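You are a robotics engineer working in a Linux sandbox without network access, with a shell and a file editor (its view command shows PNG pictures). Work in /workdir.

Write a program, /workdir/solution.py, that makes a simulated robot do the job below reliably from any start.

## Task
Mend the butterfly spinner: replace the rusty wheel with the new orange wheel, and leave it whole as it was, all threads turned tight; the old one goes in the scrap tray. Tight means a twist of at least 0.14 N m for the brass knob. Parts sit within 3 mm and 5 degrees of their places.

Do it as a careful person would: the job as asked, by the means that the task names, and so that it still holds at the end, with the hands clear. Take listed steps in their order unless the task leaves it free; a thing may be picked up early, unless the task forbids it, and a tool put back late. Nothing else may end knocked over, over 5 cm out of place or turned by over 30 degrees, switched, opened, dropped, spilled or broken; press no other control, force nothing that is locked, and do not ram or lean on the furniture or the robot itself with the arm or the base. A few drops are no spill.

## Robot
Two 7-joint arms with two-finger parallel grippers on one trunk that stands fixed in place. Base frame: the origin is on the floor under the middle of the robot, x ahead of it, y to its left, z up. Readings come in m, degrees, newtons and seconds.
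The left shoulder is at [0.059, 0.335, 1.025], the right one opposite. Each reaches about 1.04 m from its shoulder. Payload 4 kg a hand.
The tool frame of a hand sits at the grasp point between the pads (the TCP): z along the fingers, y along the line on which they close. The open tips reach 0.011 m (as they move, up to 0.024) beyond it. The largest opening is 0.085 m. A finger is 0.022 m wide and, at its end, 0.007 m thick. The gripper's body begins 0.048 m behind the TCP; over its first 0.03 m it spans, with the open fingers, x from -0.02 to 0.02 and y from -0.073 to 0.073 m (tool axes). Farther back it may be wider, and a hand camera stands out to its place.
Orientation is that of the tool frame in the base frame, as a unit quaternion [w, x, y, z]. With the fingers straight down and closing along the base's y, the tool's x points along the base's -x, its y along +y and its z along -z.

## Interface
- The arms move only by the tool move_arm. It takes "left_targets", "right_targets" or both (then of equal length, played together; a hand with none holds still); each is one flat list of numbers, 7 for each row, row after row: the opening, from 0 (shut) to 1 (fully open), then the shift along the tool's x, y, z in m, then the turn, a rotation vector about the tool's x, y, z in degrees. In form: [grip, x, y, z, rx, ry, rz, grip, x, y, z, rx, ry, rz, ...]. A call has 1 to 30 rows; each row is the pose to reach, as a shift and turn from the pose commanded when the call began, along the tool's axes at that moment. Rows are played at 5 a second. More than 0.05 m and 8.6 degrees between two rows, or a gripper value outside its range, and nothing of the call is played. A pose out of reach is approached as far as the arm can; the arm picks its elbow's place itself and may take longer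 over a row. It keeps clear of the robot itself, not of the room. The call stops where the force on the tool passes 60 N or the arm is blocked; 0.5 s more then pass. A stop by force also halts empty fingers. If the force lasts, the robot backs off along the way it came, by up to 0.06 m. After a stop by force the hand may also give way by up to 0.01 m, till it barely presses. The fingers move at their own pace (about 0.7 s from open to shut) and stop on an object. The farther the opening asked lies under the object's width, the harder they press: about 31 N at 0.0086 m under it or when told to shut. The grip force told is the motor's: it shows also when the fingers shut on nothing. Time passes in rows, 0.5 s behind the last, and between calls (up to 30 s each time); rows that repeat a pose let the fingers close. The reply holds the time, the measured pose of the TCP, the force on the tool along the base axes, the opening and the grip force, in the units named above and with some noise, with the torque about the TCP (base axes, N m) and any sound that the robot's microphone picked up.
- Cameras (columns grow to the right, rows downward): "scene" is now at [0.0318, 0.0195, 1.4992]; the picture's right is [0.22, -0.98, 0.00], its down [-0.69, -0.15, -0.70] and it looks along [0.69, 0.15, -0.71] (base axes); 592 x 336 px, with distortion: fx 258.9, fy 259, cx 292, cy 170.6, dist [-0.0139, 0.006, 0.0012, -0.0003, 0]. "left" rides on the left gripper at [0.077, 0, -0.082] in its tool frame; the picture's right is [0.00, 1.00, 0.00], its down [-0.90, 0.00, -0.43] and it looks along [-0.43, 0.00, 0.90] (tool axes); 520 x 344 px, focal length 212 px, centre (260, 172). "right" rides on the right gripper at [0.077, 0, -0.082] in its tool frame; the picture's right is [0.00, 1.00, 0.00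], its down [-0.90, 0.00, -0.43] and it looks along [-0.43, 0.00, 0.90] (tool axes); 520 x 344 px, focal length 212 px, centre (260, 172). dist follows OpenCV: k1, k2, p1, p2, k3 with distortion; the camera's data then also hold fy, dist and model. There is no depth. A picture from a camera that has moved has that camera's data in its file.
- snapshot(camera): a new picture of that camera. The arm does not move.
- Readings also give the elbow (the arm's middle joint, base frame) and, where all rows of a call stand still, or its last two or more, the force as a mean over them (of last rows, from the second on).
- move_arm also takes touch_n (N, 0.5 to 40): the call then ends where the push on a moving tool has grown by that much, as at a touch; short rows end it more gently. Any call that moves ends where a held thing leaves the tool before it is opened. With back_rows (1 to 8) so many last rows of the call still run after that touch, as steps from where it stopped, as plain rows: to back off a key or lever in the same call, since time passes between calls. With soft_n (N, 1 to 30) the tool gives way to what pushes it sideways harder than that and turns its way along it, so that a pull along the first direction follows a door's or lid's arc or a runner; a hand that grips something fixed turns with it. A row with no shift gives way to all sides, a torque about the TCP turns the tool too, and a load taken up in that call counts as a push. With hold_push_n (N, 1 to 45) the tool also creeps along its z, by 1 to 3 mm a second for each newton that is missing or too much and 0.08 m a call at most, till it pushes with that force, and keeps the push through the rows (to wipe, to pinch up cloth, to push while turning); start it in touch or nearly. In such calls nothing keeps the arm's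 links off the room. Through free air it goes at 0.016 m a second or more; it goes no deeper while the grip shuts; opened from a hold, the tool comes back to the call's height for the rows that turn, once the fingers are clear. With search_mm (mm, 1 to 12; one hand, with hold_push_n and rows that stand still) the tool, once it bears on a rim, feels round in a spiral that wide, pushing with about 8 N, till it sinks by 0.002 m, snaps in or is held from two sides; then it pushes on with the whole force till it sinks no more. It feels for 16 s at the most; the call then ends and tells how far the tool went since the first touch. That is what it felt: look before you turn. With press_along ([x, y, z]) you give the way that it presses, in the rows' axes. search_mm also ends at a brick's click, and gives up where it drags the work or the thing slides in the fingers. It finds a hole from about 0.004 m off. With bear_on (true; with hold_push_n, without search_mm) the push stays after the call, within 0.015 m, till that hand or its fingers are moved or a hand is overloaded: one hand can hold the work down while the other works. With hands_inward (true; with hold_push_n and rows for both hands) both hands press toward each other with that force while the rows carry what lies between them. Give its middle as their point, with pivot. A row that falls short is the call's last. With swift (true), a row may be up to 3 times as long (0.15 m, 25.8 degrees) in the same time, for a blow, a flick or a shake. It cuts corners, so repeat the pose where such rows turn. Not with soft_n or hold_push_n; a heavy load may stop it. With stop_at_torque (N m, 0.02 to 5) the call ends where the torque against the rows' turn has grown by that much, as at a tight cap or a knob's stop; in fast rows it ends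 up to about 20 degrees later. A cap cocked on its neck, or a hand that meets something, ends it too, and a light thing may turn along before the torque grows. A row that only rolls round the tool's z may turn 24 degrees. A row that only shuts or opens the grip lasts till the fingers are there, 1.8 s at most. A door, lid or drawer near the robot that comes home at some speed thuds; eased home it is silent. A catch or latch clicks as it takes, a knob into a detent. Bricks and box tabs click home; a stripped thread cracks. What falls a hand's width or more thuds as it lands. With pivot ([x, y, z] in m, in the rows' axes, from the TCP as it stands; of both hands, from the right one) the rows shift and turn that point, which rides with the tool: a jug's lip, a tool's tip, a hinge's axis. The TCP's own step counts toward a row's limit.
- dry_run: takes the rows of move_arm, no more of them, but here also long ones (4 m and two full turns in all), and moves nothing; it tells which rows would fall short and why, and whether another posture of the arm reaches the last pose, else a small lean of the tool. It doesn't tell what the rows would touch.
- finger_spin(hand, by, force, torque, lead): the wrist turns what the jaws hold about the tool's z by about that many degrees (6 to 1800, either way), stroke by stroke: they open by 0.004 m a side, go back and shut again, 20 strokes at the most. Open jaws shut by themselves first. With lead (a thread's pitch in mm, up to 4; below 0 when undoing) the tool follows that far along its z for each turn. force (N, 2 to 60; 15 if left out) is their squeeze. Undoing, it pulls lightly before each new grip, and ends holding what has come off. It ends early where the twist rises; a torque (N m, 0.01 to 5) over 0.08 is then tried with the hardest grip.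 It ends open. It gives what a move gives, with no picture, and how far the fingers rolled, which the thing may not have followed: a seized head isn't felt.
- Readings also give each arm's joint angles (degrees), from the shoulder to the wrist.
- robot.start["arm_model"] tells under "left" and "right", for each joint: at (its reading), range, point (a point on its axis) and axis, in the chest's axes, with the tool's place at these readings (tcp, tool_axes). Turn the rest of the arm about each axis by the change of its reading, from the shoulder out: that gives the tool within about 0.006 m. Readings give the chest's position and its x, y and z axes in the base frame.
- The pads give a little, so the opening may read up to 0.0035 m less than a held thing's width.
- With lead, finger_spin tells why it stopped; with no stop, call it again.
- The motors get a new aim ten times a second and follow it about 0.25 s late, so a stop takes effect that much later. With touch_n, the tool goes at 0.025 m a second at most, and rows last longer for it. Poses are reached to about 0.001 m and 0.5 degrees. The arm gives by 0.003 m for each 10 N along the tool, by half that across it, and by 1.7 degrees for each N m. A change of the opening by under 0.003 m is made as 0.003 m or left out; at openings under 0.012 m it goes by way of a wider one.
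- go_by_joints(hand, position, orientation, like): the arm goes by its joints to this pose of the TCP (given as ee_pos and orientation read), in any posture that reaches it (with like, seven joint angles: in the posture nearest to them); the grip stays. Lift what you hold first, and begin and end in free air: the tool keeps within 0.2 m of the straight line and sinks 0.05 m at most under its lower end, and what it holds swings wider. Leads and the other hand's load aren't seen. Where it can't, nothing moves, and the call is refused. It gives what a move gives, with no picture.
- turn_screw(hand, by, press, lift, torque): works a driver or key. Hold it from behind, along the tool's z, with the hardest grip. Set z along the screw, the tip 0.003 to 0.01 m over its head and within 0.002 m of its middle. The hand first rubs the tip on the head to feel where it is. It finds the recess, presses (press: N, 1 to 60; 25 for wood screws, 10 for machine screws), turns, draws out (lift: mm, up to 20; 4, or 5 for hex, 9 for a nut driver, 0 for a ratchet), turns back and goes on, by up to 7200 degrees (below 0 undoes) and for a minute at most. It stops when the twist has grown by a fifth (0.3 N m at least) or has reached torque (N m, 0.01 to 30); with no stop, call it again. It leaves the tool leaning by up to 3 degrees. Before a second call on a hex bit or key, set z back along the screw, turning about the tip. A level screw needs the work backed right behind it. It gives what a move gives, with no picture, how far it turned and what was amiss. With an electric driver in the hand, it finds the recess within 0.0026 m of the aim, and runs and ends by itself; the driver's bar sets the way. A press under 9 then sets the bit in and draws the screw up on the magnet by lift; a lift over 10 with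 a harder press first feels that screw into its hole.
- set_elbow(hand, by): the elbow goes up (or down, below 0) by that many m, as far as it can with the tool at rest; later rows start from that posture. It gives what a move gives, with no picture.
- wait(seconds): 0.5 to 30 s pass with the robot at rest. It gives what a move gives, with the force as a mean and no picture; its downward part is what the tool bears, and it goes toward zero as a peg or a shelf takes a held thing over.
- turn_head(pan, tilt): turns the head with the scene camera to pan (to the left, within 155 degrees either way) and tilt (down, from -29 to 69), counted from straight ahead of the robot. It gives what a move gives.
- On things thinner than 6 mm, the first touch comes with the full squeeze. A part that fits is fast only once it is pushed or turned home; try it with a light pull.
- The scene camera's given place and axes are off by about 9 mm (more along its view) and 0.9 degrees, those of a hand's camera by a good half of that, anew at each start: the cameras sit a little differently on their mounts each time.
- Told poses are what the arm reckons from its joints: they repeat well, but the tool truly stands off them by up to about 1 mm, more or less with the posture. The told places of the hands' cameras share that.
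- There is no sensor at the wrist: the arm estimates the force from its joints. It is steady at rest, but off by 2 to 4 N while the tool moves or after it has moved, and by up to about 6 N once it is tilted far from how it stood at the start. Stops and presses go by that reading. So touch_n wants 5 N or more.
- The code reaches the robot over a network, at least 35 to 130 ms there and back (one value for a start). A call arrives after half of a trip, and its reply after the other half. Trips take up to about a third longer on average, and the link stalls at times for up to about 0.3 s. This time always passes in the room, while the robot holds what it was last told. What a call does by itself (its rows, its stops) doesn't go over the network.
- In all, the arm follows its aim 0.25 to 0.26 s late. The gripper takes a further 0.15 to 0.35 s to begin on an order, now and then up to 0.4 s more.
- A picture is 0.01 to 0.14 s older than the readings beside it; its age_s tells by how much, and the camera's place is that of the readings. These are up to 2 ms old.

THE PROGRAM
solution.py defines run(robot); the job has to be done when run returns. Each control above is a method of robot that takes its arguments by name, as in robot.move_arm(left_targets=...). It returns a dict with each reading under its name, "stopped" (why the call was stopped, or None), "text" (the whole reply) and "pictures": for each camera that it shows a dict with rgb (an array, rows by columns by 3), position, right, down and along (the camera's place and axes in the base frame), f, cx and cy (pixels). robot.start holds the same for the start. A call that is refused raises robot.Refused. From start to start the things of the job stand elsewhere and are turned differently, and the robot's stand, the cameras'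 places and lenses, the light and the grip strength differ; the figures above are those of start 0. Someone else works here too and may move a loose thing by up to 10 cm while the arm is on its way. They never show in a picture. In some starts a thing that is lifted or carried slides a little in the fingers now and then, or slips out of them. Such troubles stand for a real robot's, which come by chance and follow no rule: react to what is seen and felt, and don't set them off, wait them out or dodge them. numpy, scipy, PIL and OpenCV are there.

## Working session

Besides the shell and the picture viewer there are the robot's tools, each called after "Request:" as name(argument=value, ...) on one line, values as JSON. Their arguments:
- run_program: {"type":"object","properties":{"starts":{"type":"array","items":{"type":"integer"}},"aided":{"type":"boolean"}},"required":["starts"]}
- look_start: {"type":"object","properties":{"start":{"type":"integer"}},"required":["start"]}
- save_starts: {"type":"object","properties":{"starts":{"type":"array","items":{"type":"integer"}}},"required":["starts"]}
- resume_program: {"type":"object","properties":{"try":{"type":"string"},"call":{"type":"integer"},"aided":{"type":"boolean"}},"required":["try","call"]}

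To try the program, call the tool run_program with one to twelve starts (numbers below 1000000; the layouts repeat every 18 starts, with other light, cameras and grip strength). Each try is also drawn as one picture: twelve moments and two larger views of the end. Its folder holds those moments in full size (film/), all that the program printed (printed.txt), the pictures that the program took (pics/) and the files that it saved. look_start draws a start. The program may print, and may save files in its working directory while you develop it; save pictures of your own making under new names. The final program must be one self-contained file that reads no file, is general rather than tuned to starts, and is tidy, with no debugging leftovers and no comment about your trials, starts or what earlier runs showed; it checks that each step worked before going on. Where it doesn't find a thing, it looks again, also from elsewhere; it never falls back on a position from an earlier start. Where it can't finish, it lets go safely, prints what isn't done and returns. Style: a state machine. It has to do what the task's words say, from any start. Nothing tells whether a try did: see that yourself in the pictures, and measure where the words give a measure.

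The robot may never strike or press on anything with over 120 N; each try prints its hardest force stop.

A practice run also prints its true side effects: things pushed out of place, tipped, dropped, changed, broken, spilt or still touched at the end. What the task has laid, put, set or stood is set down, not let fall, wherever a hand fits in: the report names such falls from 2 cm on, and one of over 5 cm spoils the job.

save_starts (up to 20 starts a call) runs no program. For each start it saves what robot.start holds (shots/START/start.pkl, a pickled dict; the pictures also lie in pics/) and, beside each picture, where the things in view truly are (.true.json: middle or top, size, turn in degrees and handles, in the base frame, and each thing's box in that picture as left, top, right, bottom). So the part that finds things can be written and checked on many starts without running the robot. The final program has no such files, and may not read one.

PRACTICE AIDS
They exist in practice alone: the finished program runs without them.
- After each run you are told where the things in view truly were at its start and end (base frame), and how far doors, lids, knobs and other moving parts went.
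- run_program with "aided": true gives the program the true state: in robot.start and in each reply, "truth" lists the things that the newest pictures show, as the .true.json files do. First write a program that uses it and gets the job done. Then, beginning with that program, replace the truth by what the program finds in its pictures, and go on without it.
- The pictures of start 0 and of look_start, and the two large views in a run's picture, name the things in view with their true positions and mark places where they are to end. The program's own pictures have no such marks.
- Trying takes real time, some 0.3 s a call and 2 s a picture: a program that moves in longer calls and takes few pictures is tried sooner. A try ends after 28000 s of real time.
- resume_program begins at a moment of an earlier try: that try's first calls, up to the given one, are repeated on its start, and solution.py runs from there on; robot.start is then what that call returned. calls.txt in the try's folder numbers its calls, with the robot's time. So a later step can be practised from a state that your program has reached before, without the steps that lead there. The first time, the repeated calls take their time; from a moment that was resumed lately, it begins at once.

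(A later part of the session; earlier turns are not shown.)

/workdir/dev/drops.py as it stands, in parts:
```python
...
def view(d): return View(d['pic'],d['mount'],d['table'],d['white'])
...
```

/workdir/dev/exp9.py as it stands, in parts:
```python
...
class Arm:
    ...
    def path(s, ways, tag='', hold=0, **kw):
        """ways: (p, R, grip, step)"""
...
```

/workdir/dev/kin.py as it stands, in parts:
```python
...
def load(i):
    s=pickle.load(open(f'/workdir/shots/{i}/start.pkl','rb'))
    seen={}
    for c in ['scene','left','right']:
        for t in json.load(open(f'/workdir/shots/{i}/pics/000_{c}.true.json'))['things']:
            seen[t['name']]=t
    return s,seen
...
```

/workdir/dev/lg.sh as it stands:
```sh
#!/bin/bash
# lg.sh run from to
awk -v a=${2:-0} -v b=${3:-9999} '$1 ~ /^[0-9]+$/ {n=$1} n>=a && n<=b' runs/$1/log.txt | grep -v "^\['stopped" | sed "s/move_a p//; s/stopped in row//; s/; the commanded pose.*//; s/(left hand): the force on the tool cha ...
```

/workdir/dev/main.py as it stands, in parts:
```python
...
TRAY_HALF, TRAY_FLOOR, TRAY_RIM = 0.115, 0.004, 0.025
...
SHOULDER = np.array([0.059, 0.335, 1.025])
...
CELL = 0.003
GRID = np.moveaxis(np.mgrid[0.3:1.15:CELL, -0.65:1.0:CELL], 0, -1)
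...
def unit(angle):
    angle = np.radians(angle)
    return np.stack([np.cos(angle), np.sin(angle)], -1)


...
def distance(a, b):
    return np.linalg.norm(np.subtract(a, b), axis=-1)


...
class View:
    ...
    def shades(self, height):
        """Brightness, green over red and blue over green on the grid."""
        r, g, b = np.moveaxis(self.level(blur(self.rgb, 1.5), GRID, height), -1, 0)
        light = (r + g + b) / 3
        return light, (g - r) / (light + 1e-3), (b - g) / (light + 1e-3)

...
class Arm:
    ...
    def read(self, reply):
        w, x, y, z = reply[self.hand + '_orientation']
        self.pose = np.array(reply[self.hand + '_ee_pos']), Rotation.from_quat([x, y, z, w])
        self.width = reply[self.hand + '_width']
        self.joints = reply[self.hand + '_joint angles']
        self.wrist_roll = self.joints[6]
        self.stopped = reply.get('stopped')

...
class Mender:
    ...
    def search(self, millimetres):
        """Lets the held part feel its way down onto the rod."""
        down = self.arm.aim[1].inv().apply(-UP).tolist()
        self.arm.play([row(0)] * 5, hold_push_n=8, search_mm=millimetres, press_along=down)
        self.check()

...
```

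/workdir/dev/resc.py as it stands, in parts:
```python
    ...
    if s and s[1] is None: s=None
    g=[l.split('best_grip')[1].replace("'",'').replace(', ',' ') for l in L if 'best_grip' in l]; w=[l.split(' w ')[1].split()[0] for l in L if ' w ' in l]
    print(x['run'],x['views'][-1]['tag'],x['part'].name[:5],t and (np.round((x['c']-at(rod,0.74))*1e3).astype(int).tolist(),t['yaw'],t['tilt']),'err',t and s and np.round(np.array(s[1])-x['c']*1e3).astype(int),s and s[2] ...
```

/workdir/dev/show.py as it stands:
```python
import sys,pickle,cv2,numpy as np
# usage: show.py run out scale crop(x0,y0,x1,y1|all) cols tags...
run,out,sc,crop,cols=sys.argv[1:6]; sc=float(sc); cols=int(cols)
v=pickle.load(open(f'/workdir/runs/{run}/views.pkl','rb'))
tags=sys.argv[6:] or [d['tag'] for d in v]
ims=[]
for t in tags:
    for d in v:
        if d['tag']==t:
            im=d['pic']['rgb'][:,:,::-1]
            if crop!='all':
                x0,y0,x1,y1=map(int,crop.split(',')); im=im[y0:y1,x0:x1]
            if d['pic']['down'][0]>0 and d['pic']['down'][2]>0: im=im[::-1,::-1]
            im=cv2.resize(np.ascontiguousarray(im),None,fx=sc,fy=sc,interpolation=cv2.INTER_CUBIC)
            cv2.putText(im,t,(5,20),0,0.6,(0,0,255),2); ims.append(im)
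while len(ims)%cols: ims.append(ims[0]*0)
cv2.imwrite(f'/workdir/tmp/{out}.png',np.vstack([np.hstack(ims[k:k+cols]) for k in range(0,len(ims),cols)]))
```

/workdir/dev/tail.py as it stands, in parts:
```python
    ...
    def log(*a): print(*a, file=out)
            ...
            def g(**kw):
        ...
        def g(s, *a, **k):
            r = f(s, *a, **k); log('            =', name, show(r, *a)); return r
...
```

```bash
cd /workdir; sed -i 's/^    g=\[l.split/    if s and s[1] is None: s=None\n    g=[l.split/' dev/resc.py; python3 dev/resc.py '017_*' 2>&1 | cut -c1-330; grep -h DROP runs/017_*/log.txt | tr '\n' ';'
```

```text
108 97 brass ([-110, -119, 17], 15.0, 0) err [ 1 -2 -8] [0.0, 0.0, 1.0]  (z [0.4 -0.13 -0.91] y [-0.31 -0.95 0.0] lean 25 1 gap 25.0 c 0.0)  27.9
108 133 brass ([-69, 80, 17], 26.0, 0) err [-1  0 -5] [0.0, 0.0, 1.0]  (z [0.47 -0.53 -0.71] y [-0.74 -0.67 0.0] lean 45 1 gap 7.0 c 1.4)  26.7
108 169 red b ([-78, 419, 7], -37.0, 0) err [1 0 2] [0.0, 0.0, 1.0]  (z [0.34 0.25 -0.91] y [0.59 -0.81 0.0] lean 25 1 gap 29.0 c 0.0)  20.7
108 205 brass ([-113, 328, 11], -2.0, 122) err [6 7 1] [-0.42, -0.73, -0.54]  (z [0.34 0.59 -0.73] y [-0.87 0.5 -0.0] lean 55 1 gap 13.0 c 13.1)  (z [-0.0 -0.0 -1.0] y [-0.5 -0.87 0.0] lean 0 0 gap 24.0 c 11.1)  36.9
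108 226 brass ([-59, 406, 11], 62.0, 122) err [-4  8  7] [0.42, -0.73, -0.54]  (z [-0.18 0.52 -0.83] y [-0.89 -0.45 -0.09] lean 55 1 gap 22.0 c 8.6)  (z [0.3 0.17 -0.94] y [0.5 -0.87 0.0] lean 0 0 gap 24.0 c 10.0)  27.6
108 261 red b ([-2, 425, 7], -75.0, 0) err [ 0 -2  5] [0.0, 0.0, 1.0]  (z [0.34 0.25 -0.91] y [0.59 -0.81 0.0] lean 25 1 gap 32.0 c 0.0)  21.3
108 297 brass ([-98, 491, 17], 88.0, 0) err [ 1  0 -8] [0.0, 0.0, 1.0]  (z [0.31 0.28 -0.91] y [0.67 -0.74 0.0] lean 25 1 gap 25.0 c 0.0)  27.3
112 98 brass ([-58, 347, 17], 4.0, 0) err [ 0  0 -7] [0.0, 0.0, 1.0]  (z [0.41 0.09 -0.91] y [0.21 -0.98 0.0] lean 25 1 gap 28.0 c 0.0)  27.5
112 134 brass ([-22, 438, 17], 2.0, 0) err [  0  -1 -10] [0.0, 0.0, 1.0]  (z [0.4 0.13 -0.91] y [0.31 -0.95 0.0] lean 25 1 gap 25.0 c 0.0) ["Setback('the fingers did not close on the "] 0.0
112 151 brass ([-108, 411, 17], 14.0, 0) err [ 1 -1 -7] [0.0, 0.0, 1.0]  (z [-0.0 -0.0 -1.0] y [-0.1 -0.99 0.0] lean 0 1 gap 27.0 c 0.2)  27.5
112 186 red b ([82, 61, 7], -24.0, 0) err [0 0 0] [0.0, 0.0, 1.0] -  
112 207 red b ([82, 61, 7], -24.0, 0) err [0 0 0] [0.0, 0.0, 1.0] -  
112 228 red b ([82, 61, 7], -24.0, 0) err [0 0 0] [0.0, 0.0, 1.0] -  
112 255 red b ([83, 62, 7], -24.0, 0) err [0 0 0] [0.0, 0.0, 1.0]  (z [0.26 -0.0 -0.97] y [-0.0 -1.0 0.0] lean 15 1 gap 11.0 c 0.0)  22.0
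112 291 brass ([-80, 334, 17], 16.0, 0) err [ 1 -2 -7] [0.0, 0.0, 1.0]  (z [0.42 0.04 -0.91] y [0.1 -0.99 0.0] lean 25 1 gap 28.0 c 0.0)  27.2
112 326 red b None err None None - ["Setback('the red bead is nowhere to be see"] 
112 334 red b None err None None - ["Setback('the red bead is nowhere to be see"] 
112 342 red b None err None None - ["Setback('the red bead is nowhere to be see"] 
112 350 red b None err None None - ["Setback('the red bead is nowhere to be see"] 
112 358 red b None err None None - ["Setback('the red bead is nowhere to be see"] 
112 366 red b None err None None - ["Setback('the red bead is nowhere to be see"] 
117 97 brass ([-11, 211, 17], -2.0, 0) err [ 0  0 -8] [0.0, 0.0, 1.0]  (z [0.41 0.09 -0.91] y [0.21 -0.98 0.0] lean 25 1 gap 28.0 c 0.0)  27.3
117 133 brass ([-4, 526, 17], 29.0, 0) err [  2   2 -11] [0.0, 0.0, 1.0]  (z [0.31 0.28 -0.91] y [0.67 -0.74 0.0] lean 25 1 gap 25.0 c 0.0)  27.3
117 169 red b ([226, -165, 7], -77.0, 0) err [ 1  1 -1] [0.0, 0.0, 1.0]  (z [0.56 -0.12 -0.82] y [-0.21 -0.98 0.0] lean 35 1 gap 26.0 c 0.0)  21.7
117 205 brass ([-13, 313, 17], 10.0, 0) err [  2   1 -11] [0.0, 0.0, 1.0]  (z [0.39 0.17 -0.91] y [0.41 -0.91 0.0] lean 25 1 gap 25.0 c 0.0)  27.3
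117 241 red b ([215, -116, 10], -117.0, 90) err [ 1  0 -1] [0.0, 0.0, 1.0]  (z [0.49 -0.1 -0.87] y [-0.21 -0.98 0.0] lean 30 1 gap 25.0 c 0.0)  22.0
117 277 brass ([-12, 487, 17], 23.0, 0) err [ 1  1 -8] [0.0, 0.0, 1.0]  (z [0.31 0.28 -0.91] y [0.67 -0.74 0.0] lean 25 1 gap 28.0 c 0.0)  27.3
122 96 brass ([-18, 147, 17], -4.0, 0) err [-1 -1  2] [0.0, 0.0, 1.0]  (z [0.64 -0.07 -0.77] y [-0.1 -0.99 0.0] lean 40 1 gap 11.0 c 0.1)  28.0
122 133 brass ([-38, 244, 17], 28.0, 0) err [  1   1 -10] [0.0, 0.0, 1.0]  (z [0.39 0.17 -0.91] y [0.41 -0.91 0.0] lean 25 1 gap 25.0 c 0.0)  28.0
122 169 red b ([31, 401, 7], 30.0, 0) err [1 0 0] [0.0, 0.0, 1.0]  (z [0.34 0.25 -0.91] y [0.59 -0.81 0.0] lean 25 1 gap 29.0 c 6.3) ["Setback('the fingers did not close on the "] 0.0
122 187 red b ([31, 401, 7], 30.0, 0) err [1 0 0] [0.0, 0.0, 1.0]  (z [0.42 -0.0 -0.91] y [-0.0 -1.0 0.0] lean 25 1 gap 29.0 c 6.4)  21.3
122 224 brass ([-84, -113, 17], -56.0, 0) err [-1 -2 -4] [0.0, 0.0, 1.0]  (z [0.49 -0.1 -0.87] y [-0.21 -0.98 0.0] lean 30 1 gap 13.0 c 0.0)  26.7
122 260 red b ([-42, 236, 7], 67.0, 0) err [2 0 0] [0.0, 0.0, 1.0]  (z [0.4 0.13 -0.91] y [0.31 -0.95 0.0] lean 25 1 gap 29.0 c 0.0)  22.0
122 296 brass ([50, 211, 17], -26.0, 0) err [  3  -2 -10] [0.0, 0.0, 1.0]  (z [0.4 0.13 -0.91] y [0.31 -0.95 0.0] lean 25 1 gap 25.0 c 0.0)  26.7
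DROP brass knob 0.156 0.0;DROP brass knob 0.156 0.01;DROP red bead 0.06 0.0;DROP brass knob 0.156 0.02;DROP red bead 0.156 0.02;DROP brass knob 0.1 0.0;DROP brass knob 0.06 0.0;DROP brass knob 0.06 0.0;DROP red bead 0.156 0.02;DROP brass knob 0.1 0.0;DROP red bead 0.06 0.0;DROP brass knob 0.06 0.0;DROP brass knob 0.1 0.0;DROP red bead 0.06 0.0;DROP brass knob 0.06 0.0;DROP red bead 0.1 0.0;DROP brass knob 0.06 0.0;DROP brass knob 0.156 0.0;DROP brass knob 0.1 0.0;DROP red bead 0.1 0.0;DROP brass knob 0.06 0.0;DROP red bead 0.06 0.0;DROP brass knob 0.06 0.0;
```

```bash
cd /workdir && grep -n -E "^##|^!!|DROP" runs/017_start112/log.txt | sed -n 20,90p | tr '\n' ' '; echo; grep -n -B22 -A3 "tray is not to be seen" runs/017_start112/log.txt | cut -c1-200
```

```text
166:DROP brass knob 0.06 0.0 167:!! Setback('the brass knob slipped out of the fingers') 168:## RECOVER  171:## INSPECT  176:## RESCUE  192:!! Setback('the fingers did not close on the brass knob') 193:## RECOVER  195:## INSPECT  200:## RESCUE  216:## PARK brass knob 224:## INSPECT  229:## FETCH  240:## THREAD red bead 244:DROP red bead 0.156 0.02 245:!! Setback('the red bead slipped out of the fingers') 246:## RECOVER  248:## INSPECT  253:## RESCUE  264:## TAKE  270:## PARK blue wheel 278:## INSPECT  282:## RESCUE  293:## TAKE  299:## PARK green bead 307:## INSPECT  311:## RESCUE  322:## TAKE  328:## SCRAP rusty wheel 338:!! Setback('the tray is not to be seen') 339:## RECOVER rusty wheel 340:## PARK rusty wheel 348:## INSPECT  352:## RESCUE  368:## PARK red bead 376:## INSPECT  380:## FETCH  391:## SCREW brass knob 395:DROP brass knob 0.1 0.0 396:!! Setback('the brass knob slipped out of the fingers') 397:## RECOVER  400:## INSPECT  405:## RESCUE  421:## PARK brass knob 429:## INSPECT  433:## FETCH  444:## THREAD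 red bead 448:DROP red bead 0.06 0.0 449:!! Setback('the red bead slipped out of the fingers') 450:## RECOVER  453:## INSPECT  459:## RESCUE  467:!! Setback('the red bead is nowhere to be seen') 468:## RECOVER  469:## INSPECT  473:## RESCUE  481:!! Setback('the red bead is nowhere to be seen') 482:## RECOVER  483:## INSPECT  487:## RESCUE  495:!! Setback('the red bead is nowhere to be seen') 496:## RECOVER  497:## INSPECT  501:## RESCUE  509:!! Setback('the red bead is nowhere to be seen') 510:## RECOVER  511:## INSPECT  515:## RESCUE  523:!! Setback('the red bead is nowhere to be seen') 524:## RECOVER  525:## INSPECT  529:## RESCUE  
316- 225  404.4 move_a p [540.4, -48.8, 1078.3] F [-3.6, -0.6, -0.1] w 84.8 j [30, 29, -37, 80, 56, 66, -80] e 1.39   
317- 226        pic 
318- 227  407.0 move_a p [687.2, 65.1, 947.9] F [-1.7, 0.2, 1.6] w 84.8 j [6, 39, -35, 90, 65, 33, -64] e 1.35   
319- 228        pic 
320-            = seek ('red bead', [747.0, 55.0, 747.0], [0.0, 0.0, 1.0])
321-            = best_grip ('z', [-0.09, -0.81, -0.57], 'y', [-0.99, 0.1, 0.0], 'lean', 55, 1, 'gap', -16.0, 'c', 82.3)
322-## TAKE 
323- 229  409.5 move_a p [657.2, -2.7, 932.3] F [-1.5, -1.2, 1.3] w 39.2 j [12, 41, -34, 90, 68, 31, -66] e 1.35   
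324- 230  410.9 move_a p [657.3, -4.2, 848.0] F [-1.5, -0.4, 2.6] w 39.2 j [19, 46, -23, 94, 86, 22, -87] e 1.32   
325- 231  412.2 move_a p [657.8, -3.4, 828.0] F [-2.5, 0.1, 1.3] w 39.2 j [20, 48, -20, 95, 91, 21, -94] e 1.31 {'touch_n': 9}  
326- 232  413.6 move_a p [657.7, -3.4, 828.2] F [-2.5, -0.1, 1.5] w 23.9 j [20, 48, -21, 95, 91, 21, -94] e 1.31   
327- 233  415.4 move_a p [658.3, -3.2, 931.9] F [-3.2, -1.4, -0.3] w 23.9 j [12, 41, -34, 90, 68, 31, -66] e 1.35   
328-## SCRAP rusty wheel
329- 234  417.0 move_a p [657.4, -241.0, 932.0] F [-3.3, 1.5, 0.8] w 23.9 j [32, 60, -41, 52, 60, 47, -43] e 1.24   
330- 235        pic rustwhee [652, -258, 911] -125 0
331-            = find_tray ('', None)
332- 236  417.9 move_a p [657.0, -240.0, 932.8] F [-3.5, 0.6, 0.7] w 23.9 j [32, 60, -41, 53, 61, 47, -44] e 1.24   
333- 237        pic rustwhee [653, -257, 912] -125 0
334-            = find_tray ('', None)
335- 238  418.8 move_a p [656.6, -241.4, 932.6] F [-3.4, 0.5, 0.4] w 23.9 j [32, 60, -41, 52, 61, 47, -44] e 1.24   
336- 239        pic rustwhee [652, -258, 912] -125 0
337-            = find_tray ('', None)
338:!! Setback('the tray is not to be seen')
339-## RECOVER rusty wheel
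340-## PARK rusty wheel
341- 240  424.7 move_a p [659.3, 510.8, 818.3] F [-4.4, -0.4, -0.8] w 23.9 j [-24, 44, -16, 107, 115, 20, -121] e 1.33   
```

```bash
cd /workdir && head -12 runs/017_start112/log.txt | cut -c1-160; python3 dev/show.py 017_start112 a 1.4 all 2 5 235 226 239; python3 - <<'E'
import pickle
print([ (d['tag'],d['state']) for d in pickle.load(open('/workdir/runs/017_start112/views.pkl','rb'))][:6])
E
```

```text
## SURVEY 
   1    2.1 move_a p [447.3, 105.9, 1124.3] F [-0.9, 0.2, 0.8] w 85.1 j [16, 20, -22, 69, 8, 92, 144] e 1.42   
   2   11.4 go_by_ p [514.6, 200.1, 1083.6] F [-3.5, -1.5, 0.3] w 85.1 j [24, 6, 2, 98, 11, 52, -26] e 1.44 {'hand': 'left', 'position': [0.5148689978609153, 0.
   3   12.2 move_a p [515.4, 199.7, 1082.8] F [-3.9, 0.0, 0.1] w 85.1 j [24, 6, 2, 98, 11, 52, -27] e 1.44   
   4        pic spinfoot [665, -6, 812] -111 0; oranwhee [629, 188, 756] 88 0; greebead [665, -6, 826] -111 0; bluewhee [673, -19, 850] -51 0; redbead [665, -6,
            = find_wheel ('blue wheel', [669.0, -14.0])
            = find_tray ('', [705.0, -272.0])
            = find_wheel ('orange wheel', [621.0, 169.0])
## GAUGE 
   5   14.2 move_a p [662.2, -6.7, 947.7] F [-2.3, -0.5, 2.9] w 85.1 j [12, 38, -21, 88, 7, 20, 11] e 1.36   
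   6        pic scratray [698, -280, 752] -90 0; leaf [982, 69, 873] -88 0
   7   16.2 move_a p [659.0, -13.1, 948.6] F [-2.0, -0.9, 0.4] w 85.1 j [59, 42, 32, 81, 7, 32, -47] e 1.34   
[('4', 'SURVEY'), ('6', 'GAUGE'), ('8', 'GAUGE'), ('10', 'GAUGE'), ('12', 'GAUGE'), ('60', 'PARK')]
```

View /workdir/tmp/a.png

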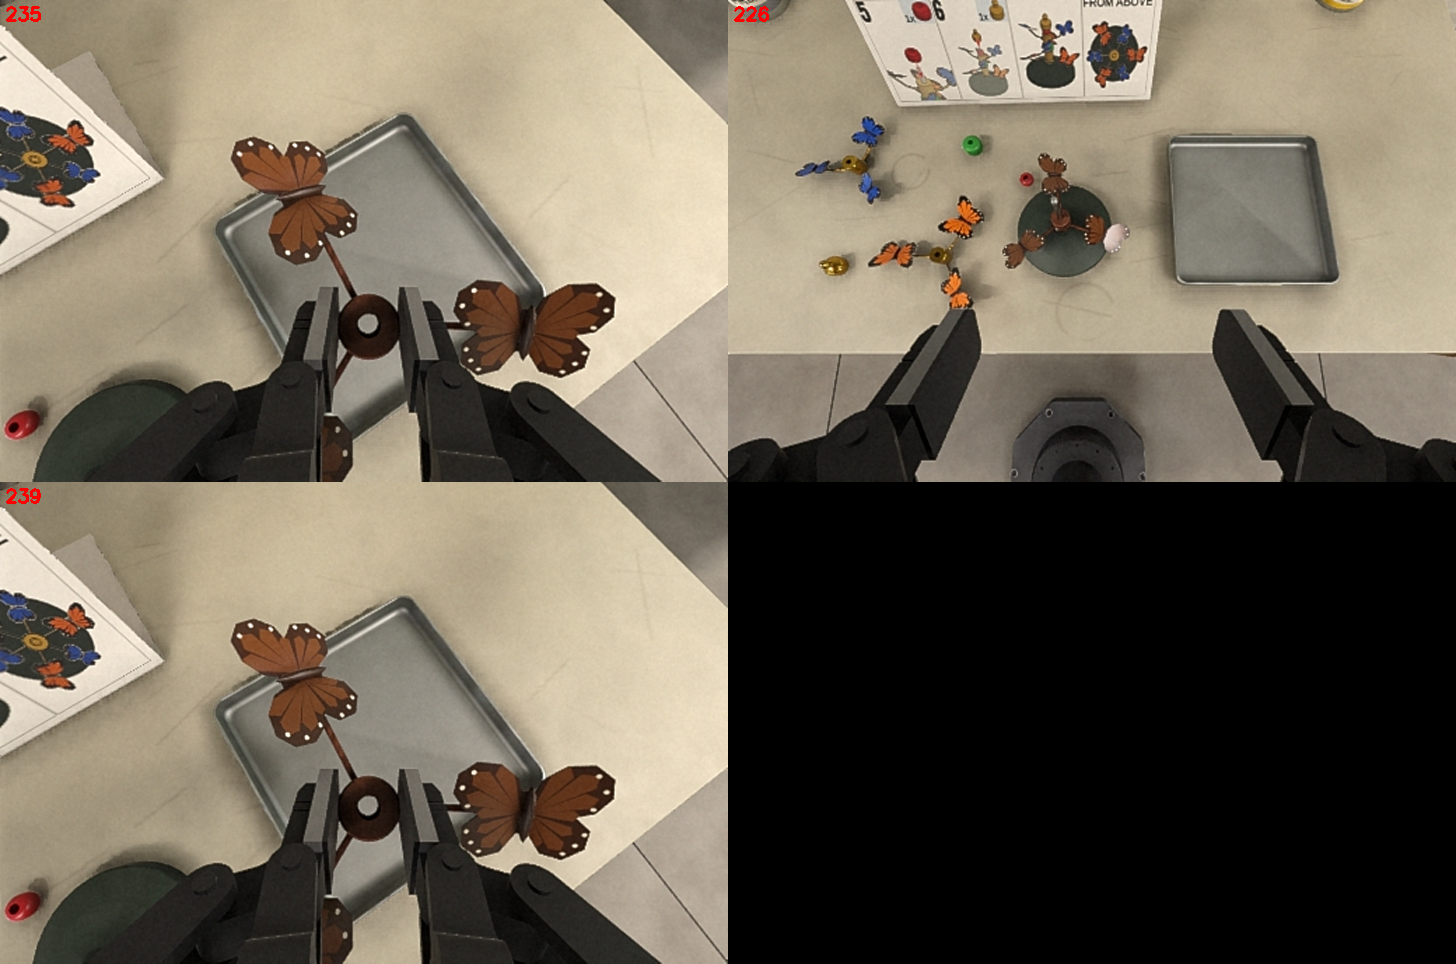

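```bash
cd /workdir && cat > dev/t_tray5.py <<'E'
import sys; sys.path.insert(0,'/workdir/dev')
from drops import *
def score(V):
    light, green, blue = V.shades(TRAY_RIM / 2)
    plain = (light > 0.4) & (np.abs(green - 0.04) < 0.1) & (np.abs(blue - 0.04) < 0.1)
    grey = (np.clip((green - 0.035) / 0.015, -1, 1) * plain).astype(np.float32)
    offsets = np.moveaxis(np.mgrid[-70:71, -70:71], 0, -1) * CELL
    score = np.zeros_like(grey)
    for yaw in range(0, 90, 6):
        size = np.maximum(np.abs(offsets @ unit(yaw)), np.abs(offsets @ unit(yaw + 90)))
        inside, band = size < TRAY_HALF, (size >= TRAY_HALF) & (size < TRAY_HALF + 0.025)
        score = np.maximum(score, cv2.filter2D(grey, -1, inside / inside.sum() - band / band.sum()))
    return score,grey,(light,green,blue)
ims=[]
for r in sorted(glob.glob('runs/01[2-7]_*')):
    L=open(r+'/log.txt').read(); m=re.search(r"find_tray \('', \[([-\d.]+), ([-\d.]+)\]",L)
    if not m: continue
    tray=np.array(m.groups(),float)/1e3; out=[]
    for d in pickle.load(open(f'{r}/views.pkl','rb')):
        if d['state'] not in('SCRAP','SURVEY'): continue
        V=view(d); s,g,sh=score(V); near=distance(GRID,tray)<0.2; k=(s*near).argmax(); c=GRID.reshape(-1,2)[k]
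        ins=(distance(GRID,c)<0.09)&(sh[0]>0.4)&(np.abs(sh[1]-.04)<.1)
        out.append(f"{d['state'][:2]}{'h' if d['held'] else ''} {s.ravel()[k]:.2f} {np.round((c-tray)*1e3).astype(int)} g{np.median(sh[1][ins]):.3f} b{np.median(sh[2][ins]):.3f}")
        if d['held']: 
            i,j=np.unravel_index(k,s.shape); ims.append(cv2.resize(((g[i-70:i+70,j-70:j+70]+1)*127).astype(np.uint8)[::-1,::-1],(280,280)))
    print(r[5:],*out,sep=' | ')
while len(ims)%5: ims.append(ims[0]*0)
cv2.imwrite('/workdir/tmp/a.png',np.vstack([np.hstack(ims[k:k+5]) for k in range(0,len(ims),5)]))
E
python3 dev/t_tray5.py 2>&1 | cut -c1-260
```

```text
012_start72 | SU 1.44 [0 0] g0.049 b0.042 | SCh 0.81 [-9  9] g0.045 b0.073 | SC 1.31 [-9 15] g0.043 b0.066
012_start75 | SU 1.64 [0 0] g0.052 b0.065 | SCh 0.88 [6 0] g0.041 b0.078 | SC 1.12 [3 3] g0.039 b0.073
012_start79 | SU 1.36 [0 0] g0.065 b0.078 | SCh 0.93 [  0 -12] g0.046 b0.076 | SC 1.26 [ 0 -6] g0.042 b0.071
012_start85 | SU 1.68 [0 0] g0.049 b0.052 | SCh 0.91 [ 3 12] g0.044 b0.071 | SC 1.34 [3 9] g0.043 b0.070
013_start100 | SU 1.48 [0 0] g0.047 b0.052
013_start105 | SU 1.71 [0 0] g0.059 b0.059
013_start75 | SU 1.66 [0 0] g0.052 b0.064
013_start85 | SU 1.71 [0 0] g0.050 b0.052
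013_start90 | SU 1.70 [0 0] g0.055 b0.047
013_start92 | SU 1.26 [0 0] g0.067 b0.060
013_start94 | SU 1.12 [0 0] g0.058 b0.076
013_start98 | SU 1.61 [0 0] g0.053 b0.071
014_start108 | SU 1.60 [0 0] g0.050 b0.041
014_start110 | SU 1.10 [0 0] g0.072 b0.083
014_start112 | SU 1.03 [0 0] g0.060 b0.077
014_start115 | SU 1.46 [0 0] g0.059 b0.052
014_start117 | SU 1.79 [0 0] g0.059 b0.058
014_start119 | SU 1.58 [0 0] g0.057 b0.064
014_start122 | SU 1.81 [0 0] g0.057 b0.054
014_start125 | SU 1.47 [0 0] g0.056 b0.057
015_start200 | SU 1.18 [0 0] g0.064 b0.077 | SCh 0.95 [  0 -21] g0.045 b0.085 | SC 1.22 [  0 -15] g0.042 b0.081
015_start201 | SU 1.62 [0 0] g0.058 b0.057 | SCh 1.01 [-3  6] g0.047 b0.075 | SC 1.35 [-6  6] g0.047 b0.066
015_start203 | SU 1.58 [0 0] g0.062 b0.078 | SCh 1.01 [  6 -12] g0.048 b0.084 | SC 1.38 [  6 -12] g0.047 b0.080
015_start204 | SU 1.76 [0 0] g0.050 b0.066 | SCh 1.06 [ 0 -3] g0.044 b0.080 | SC 1.35 [0 0] g0.045 b0.086
016_start108 | SU 1.64 [0 0] g0.051 b0.043
016_start112 | SU 1.04 [0 0] g0.056 b0.076
016_start117 | SU 1.81 [0 0] g0.059 b0.058
016_start119 | SU 1.58 [0 0] g0.057 b0.063 | SCh 0.81 [0 9] g0.041 b0.063 | SC 1.08 [ 0 15] g0.038 b0.064
017_start108 | SU 1.59 [0 0] g0.050 b0.040
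017_start112 | SU 1.04 [0 0] g0.060 b0.077 | SCh 0.63 [ -3 -12] g0.036 b0.080 | SCh 0.63 [  6 -12] g0.037 b0.079 | SCh 0.63 [-3 -9] g0.036 b0.080
017_start117 | SU 1.81 [0 0] g0.059 b0.058
017_start122 | SU 1.81 [0 0] g0.057 b0.054
```

View /workdir/tmp/a.png

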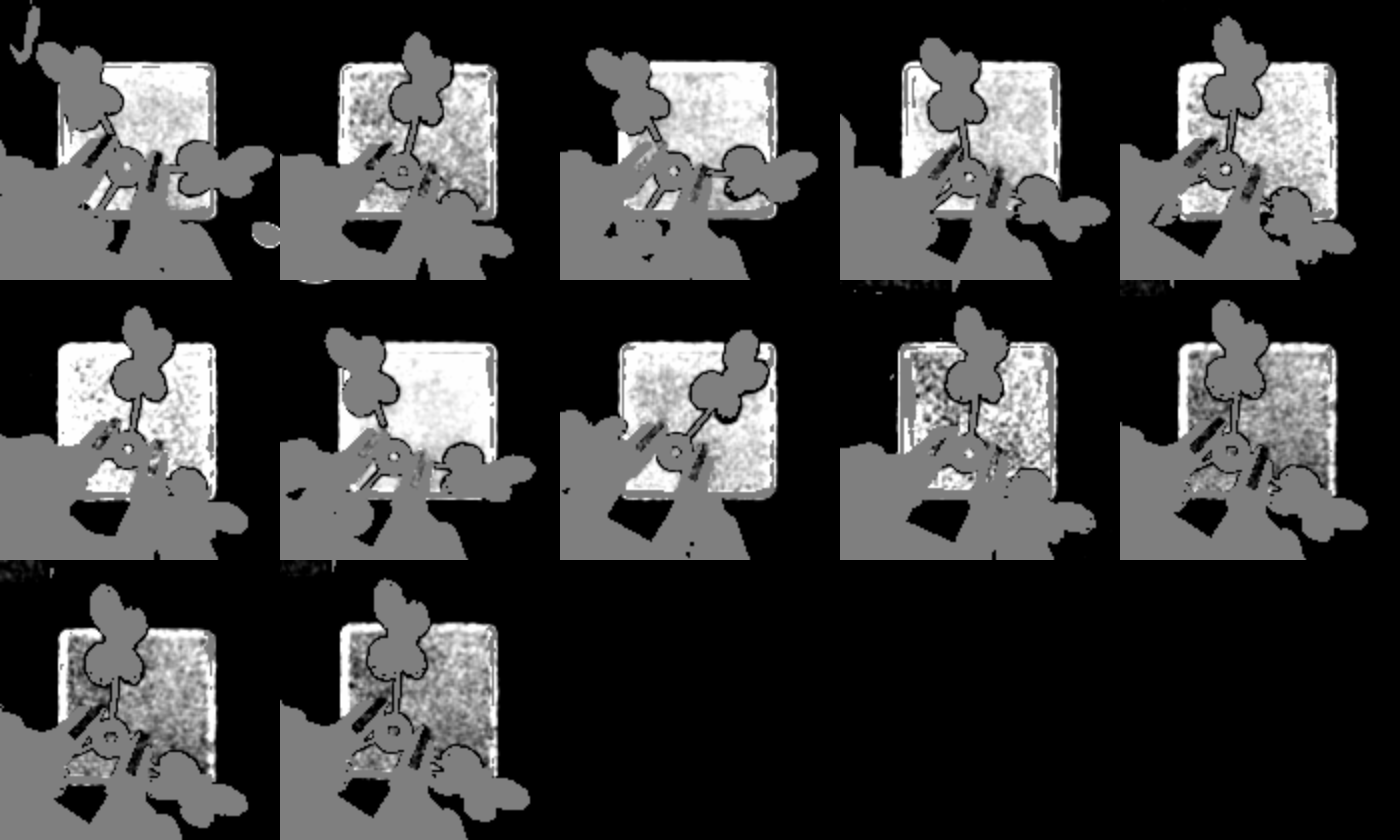

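```bash
cd /workdir && cat > dev/t_tray6.py <<'E'
import sys; sys.path.insert(0,'/workdir/dev')
from drops import *
offsets = np.moveaxis(np.mgrid[-70:71, -70:71], 0, -1) * CELL
K=[]
for yaw in range(0, 90, 6):
    size = np.maximum(np.abs(offsets @ unit(yaw)), np.abs(offsets @ unit(yaw + 90)))
    inside, band = size < TRAY_HALF, (size >= TRAY_HALF) & (size < TRAY_HALF + 0.025)
    K.append(inside / inside.sum() - band / band.sum())
F={'g35':lambda g,b:(g-0.035)/0.015,'g28':lambda g,b:(g-0.028)/0.012,'g24':lambda g,b:(g-0.024)/0.012,'g+.3b':lambda g,b:(g+0.3*b-0.04)/0.018,'g+.15b':lambda g,b:(g+0.15*b-0.034)/0.014}
res={}
for r in sorted(glob.glob('runs/01[2-7]_*')):
    vs=pickle.load(open(f'{r}/views.pkl','rb')); T=[d['truth']['scrap tray']['centre'][:2] for d in vs if 'scrap tray' in d['truth']]
    L=open(r+'/log.txt').read(); m=re.findall(r"find_tray \('', \[([-\d.]+), ([-\d.]+)\]",L)
    tray=np.array(T[0]) if T else np.array(m[-1],float)/1e3
    for d in vs:
        if d['state'] not in('SCRAP','SURVEY'): continue
        V=view(d); light,green,blue=V.shades(TRAY_RIM/2)
        plain = (light > 0.4) & (np.abs(green - 0.04) < 0.1) & (np.abs(blue - 0.04) < 0.1)
        for n,f in F.items():
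            grey=(np.clip(f(green,blue),-1,1)*plain).astype(np.float32)
            s=np.max([cv2.filter2D(grey,-1,k) for k in K],0); away=distance(GRID,tray)
            k=(s*(away<0.2)).argmax(); false=(s*(away>0.2)*(distance(GRID,SHOULDER[:2])<0.95)).max()
            res.setdefault((d['state'][:2]+'h'*bool(d['held']),n),[]).append((s.ravel()[k],false,1e3*distance(GRID.reshape(-1,2)[k],tray)))
for k in sorted(res):
    a=np.array(res[k]); print(k,len(a),*[np.percentile(a[:,i],[0,10,50,90,100]).round(2) for i in range(3)])
E
python3 dev/t_tray6.py 2>&1 | cut -c1-260
```

```text
('SC', 'g+.15b') 9 [1.38 1.42 1.45 1.49 1.53] [0.26 0.26 0.27 0.31 0.31] [0.   0.   4.12 5.95 6.4 ]
('SC', 'g+.3b') 9 [1.4  1.43 1.45 1.5  1.54] [0.26 0.26 0.27 0.3  0.31] [0.   0.   4.12 5.95 6.4 ]
('SC', 'g24') 9 [1.38 1.4  1.42 1.44 1.48] [0.26 0.26 0.27 0.31 0.31] [0.   2.4  5.39 7.54 8.6 ]
('SC', 'g28') 9 [1.32 1.36 1.43 1.46 1.5 ] [0.26 0.26 0.27 0.31 0.31] [0.   2.26 4.47 6.46 6.71]
('SC', 'g35') 9 [1.08 1.11 1.31 1.36 1.38] [0.26 0.27 0.27 0.31 0.31] [0.   0.   2.83 5.47 5.83]
('SCh', 'g+.15b') 12 [0.92 1.02 1.05 1.14 1.23] [0.24 0.27 0.28 0.29 0.31] [3.   5.66 6.   9.2  9.43]
('SCh', 'g+.3b') 12 [0.93 1.03 1.07 1.16 1.23] [0.24 0.24 0.28 0.35 0.36] [3.   5.07 5.92 8.91 9.43]
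('SCh', 'g24') 12 [0.91 1.02 1.05 1.13 1.21] [0.24 0.27 0.27 0.28 0.31] [4.24 5.66 8.3  9.2  9.43]
('SCh', 'g28') 12 [0.9  0.92 1.04 1.1  1.21] [0.25 0.27 0.27 0.28 0.31] [3.   3.27 5.92 9.03 9.43]
('SCh', 'g35') 12 [0.63 0.63 0.89 1.01 1.06] [0.26 0.27 0.27 0.28 0.31] [ 0.    3.    5.33  7.   13.6 ]
('SU', 'g+.15b') 32 [1.01 1.08 1.62 1.78 1.87] [0.5  0.54 0.6  0.69 0.75] [ 0.    4.12 11.24 18.21 20.4 ]
('SU', 'g+.3b') 32 [1.01 1.07 1.6  1.8  1.88] [0.47 0.54 0.62 0.68 0.76] [ 0.    4.12 11.24 18.43 20.4 ]
('SU', 'g24') 32 [1.02 1.09 1.57 1.71 1.8 ] [0.49 0.52 0.57 0.66 0.73] [ 0.    4.12 11.53 17.35 20.4 ]
('SU', 'g28') 32 [1.02 1.1  1.6  1.75 1.83] [0.49 0.51 0.55 0.64 0.71] [ 0.    4.12 11.02 18.17 20.4 ]
('SU', 'g35') 32 [1.03 1.1  1.6  1.8  1.81] [0.46 0.5  0.52 0.6  0.67] [ 0.    4.12 11.15 18.44 20.4 ]
```

```bash
cd /workdir && dev/lg.sh 017_start108 204 243 210; ls runs/017_start108; grep -il "drop" runs/017_start108/*.txt; grep -h "side effects" runs/01[46]_*/*.txt | head
```

```text
 204 403.8 [551.6,497.8,950.8] F [1.3,1.7,0.0] w 85.2 j [1,17,18,122,43,7,-57] e 1.43 
 205 pic 
 = seek ('brass knob',[608.0,529.0,752.0],[-0.42,-0.73,-0.54])
 = best_grip ('z',[0.34,0.59,-0.73],'y',[-0.87,0.5,-0.0],'lean',55,1,'gap',13.0,'c',13.1)
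 = best_grip ('z',[-0.0,-0.0,-1.0],'y',[-0.5,-0.87,0.0],'lean',0,0,'gap',24.0,'c',11.1)
 206 407.6 [608.0,523.9,927.3] F [1.6,0.1,-2.1] w 49.2 j [-37,48,-38,66,28,75,31] e 1.31 
 207 409.9 [607.5,522.5,825.3] F [1.7,0.5,-1.0] w 49.2 j [-37,54,-36,73,32,63,28] e 1.28 
 208 413.4 [607.2,521.6,764.9] F [2.5,1.1,0.0] w 49.2 j [-36,58,-33,76,34,56,26] e 1.25 t8 
 209 415.1 [607.1,521.7,765.0] F [2.1,1.3,0.1] w 36.9 j [-36,58,-33,76,34,56,26] e 1.25 
 210 418.3 [606.5,521.1,929.3] F [1.9,-0.4,-1.3] w 36.9 j [-37,47,-38,66,28,76,31] e 1.31 
## PARK brass knob
 211 421.6 [660.2,604.7,809.2] F [2.0,0.0,-1.4] w 36.9 j [-33,62,-23,50,22,70,-20] e 1.22 
 212 424.4 [659.7,604.3,764.8] F [1.3,1.7,-1.0] w 36.9 j [-32,65,-22,52,22,65,-20] e 1.2 t5 11 TOUCH
 213 425.9 [659.6,604.4,764.8] F [2.0,1.1,-2.3] w 43.5 j [-33,66,-22,52,22,66,-20] e 1.2 
 214 427.0 [660.1,604.9,824.9] F [1.4,0.2,-1.9] w 43.5 j [-33,61,-22,49,20,72,-19] e 1.23 
 215 428.9 [610.1,570.3,950.1] F [2.2,1.5,0.1] w 85.2 j [-21,26,-3,106,44,15,-55] e 1.4 
 216 pic brasknob [657,599,751] 62 122
 = find_small ('brass knob',[657.0,604.0])
## INSPECT 
 217 431.7 [707.4,194.1,951.8] F [1.8,0.0,-0.1] w 85.2 j [4,33,-17,94,48,23,-53] e 1.38 
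 218 pic 
 = foot ('',[715.5,193.5])
## RESCUE 
 219 433.5 [540.4,201.1,1079.9] F [0.2,-0.1,0.4] w 85.2 j [-0,5,-26,108,30,35,-44] e 1.44 
 220 pic 
 221 436.1 [538.2,500.1,1077.8] F [0.4,-0.8,-0.2] w 85.2 j [-68,10,-43,106,-18,35,40] e 1.44 
 222 pic 
 223 439.9 [542.1,-51.2,1082.3] F [1.0,0.1,-0.6] w 85.2 j [37,27,-25,80,49,62,-76] e 1.4 
 224 pic 
 225 443.6 [604.9,574.0,946.7] F [1.8,0.1,0.9] w 85.2 j [-24,26,-6,107,47,15,-58] e 1.4 
 226 pic 
 = seek ('brass knob',[653.0,607.0,758.0],[0.42,-0.73,-0.54])
 = best_grip ('z',[-0.18,0.52,-0.83],'y',[-0.89,-0.45,-0.09],'lean',55,1,'gap',22.0,'c',8.6)
 = best_grip ('z',[0.3,0.17,-0.94],'y',[0.5,-0.87,0.0],'lean',0,0,'gap',24.0,'c',10.0)
 227 447.6 [660.0,584.1,926.9] F [1.8,-0.3,-1.4] w 49.2 j [-17,61,-28,42,55,94,58] e 1.23 
 228 449.2 [661.5,583.3,822.6] F [0.7,2.1,-2.1] w 49.2 j [-18,67,-27,49,57,85,50] e 1.19 
 229 452.2 [655.6,600.3,767.7] F [2.4,1.5,-1.8] w 49.2 j [-19,71,-27,51,59,80,48] e 1.17 t8 
 230 454.2 [655.7,600.0,767.9] F [2.3,1.3,-1.9] w 27.6 j [-19,71,-27,51,59,80,48] e 1.17 
 231 456.6 [655.6,601.3,928.0] F [1.5,2.3,-4.2] w 27.6 j [-19,60,-29,44,56,93,59] e 1.24 
## PARK brass knob
 232 461.8 [616.1,680.2,807.2] F [1.6,0.3,0.0] w 27.6 j [6,62,48,115,16,-38,-57] e 1.22 
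 233 464.8 [617.4,681.5,762.8] F [2.2,1.6,0.2] w 27.6 j [5,69,47,113,12,-42,-58] e 1.17 t5 11 TOUCH
 234 466.2 [617.3,681.6,762.7] F [2.0,2.2,0.0] w 43.5 j [5,69,47,113,12,-42,-58] e 1.17 
 235 467.2 [616.9,681.0,823.1] F [1.2,-0.7,-0.1] w 43.5 j [5,59,48,115,17,-36,-56] e 1.24 
 236 469.1 [579.5,648.0,949.8] F [2.2,0.5,-1.9] w 85.2 j [-28,26,-2,105,41,15,-52] e 1.4 
 237 pic brasknob [619,685,757] 86 0
 = find_small ('brass knob',[621.0,685.0])
## INSPECT 
 238 472.7 [702.5,194.9,950.2] F [2.1,0.0,0.0] w 85.2 j [8,32,-12,95,44,21,-50] e 1.38 
 239 pic 
 = foot ('',[715.3,193.7])
 = wheel_yaw ('blue wheel',-13.6)
## FETCH 
 240 476.5 [672.2,682.1,948.9] F [1.5,0.8,1.0] w 85.2 j [-31,38,-8,85,35,24,-42] e 1.36 
 241 pic 
 = find_small ('red bead',[714.0,724.0])
 = headings [40.7,-2.1]
 242 479.3 [705.0,718.4,804.2] F [-0.4,-0.8,-1.4] w 41.1 j [-26,54,3,80,36,10,-47] e 1.27 
 243 pic primtin [1148,750,787] -57 0
 = body ('red bead',[714.5,724.2])
calls.txt
film
film.png
log.txt
pics
printed.txt
solution.py
views.pkl
runs/017_start108/log.txt
```

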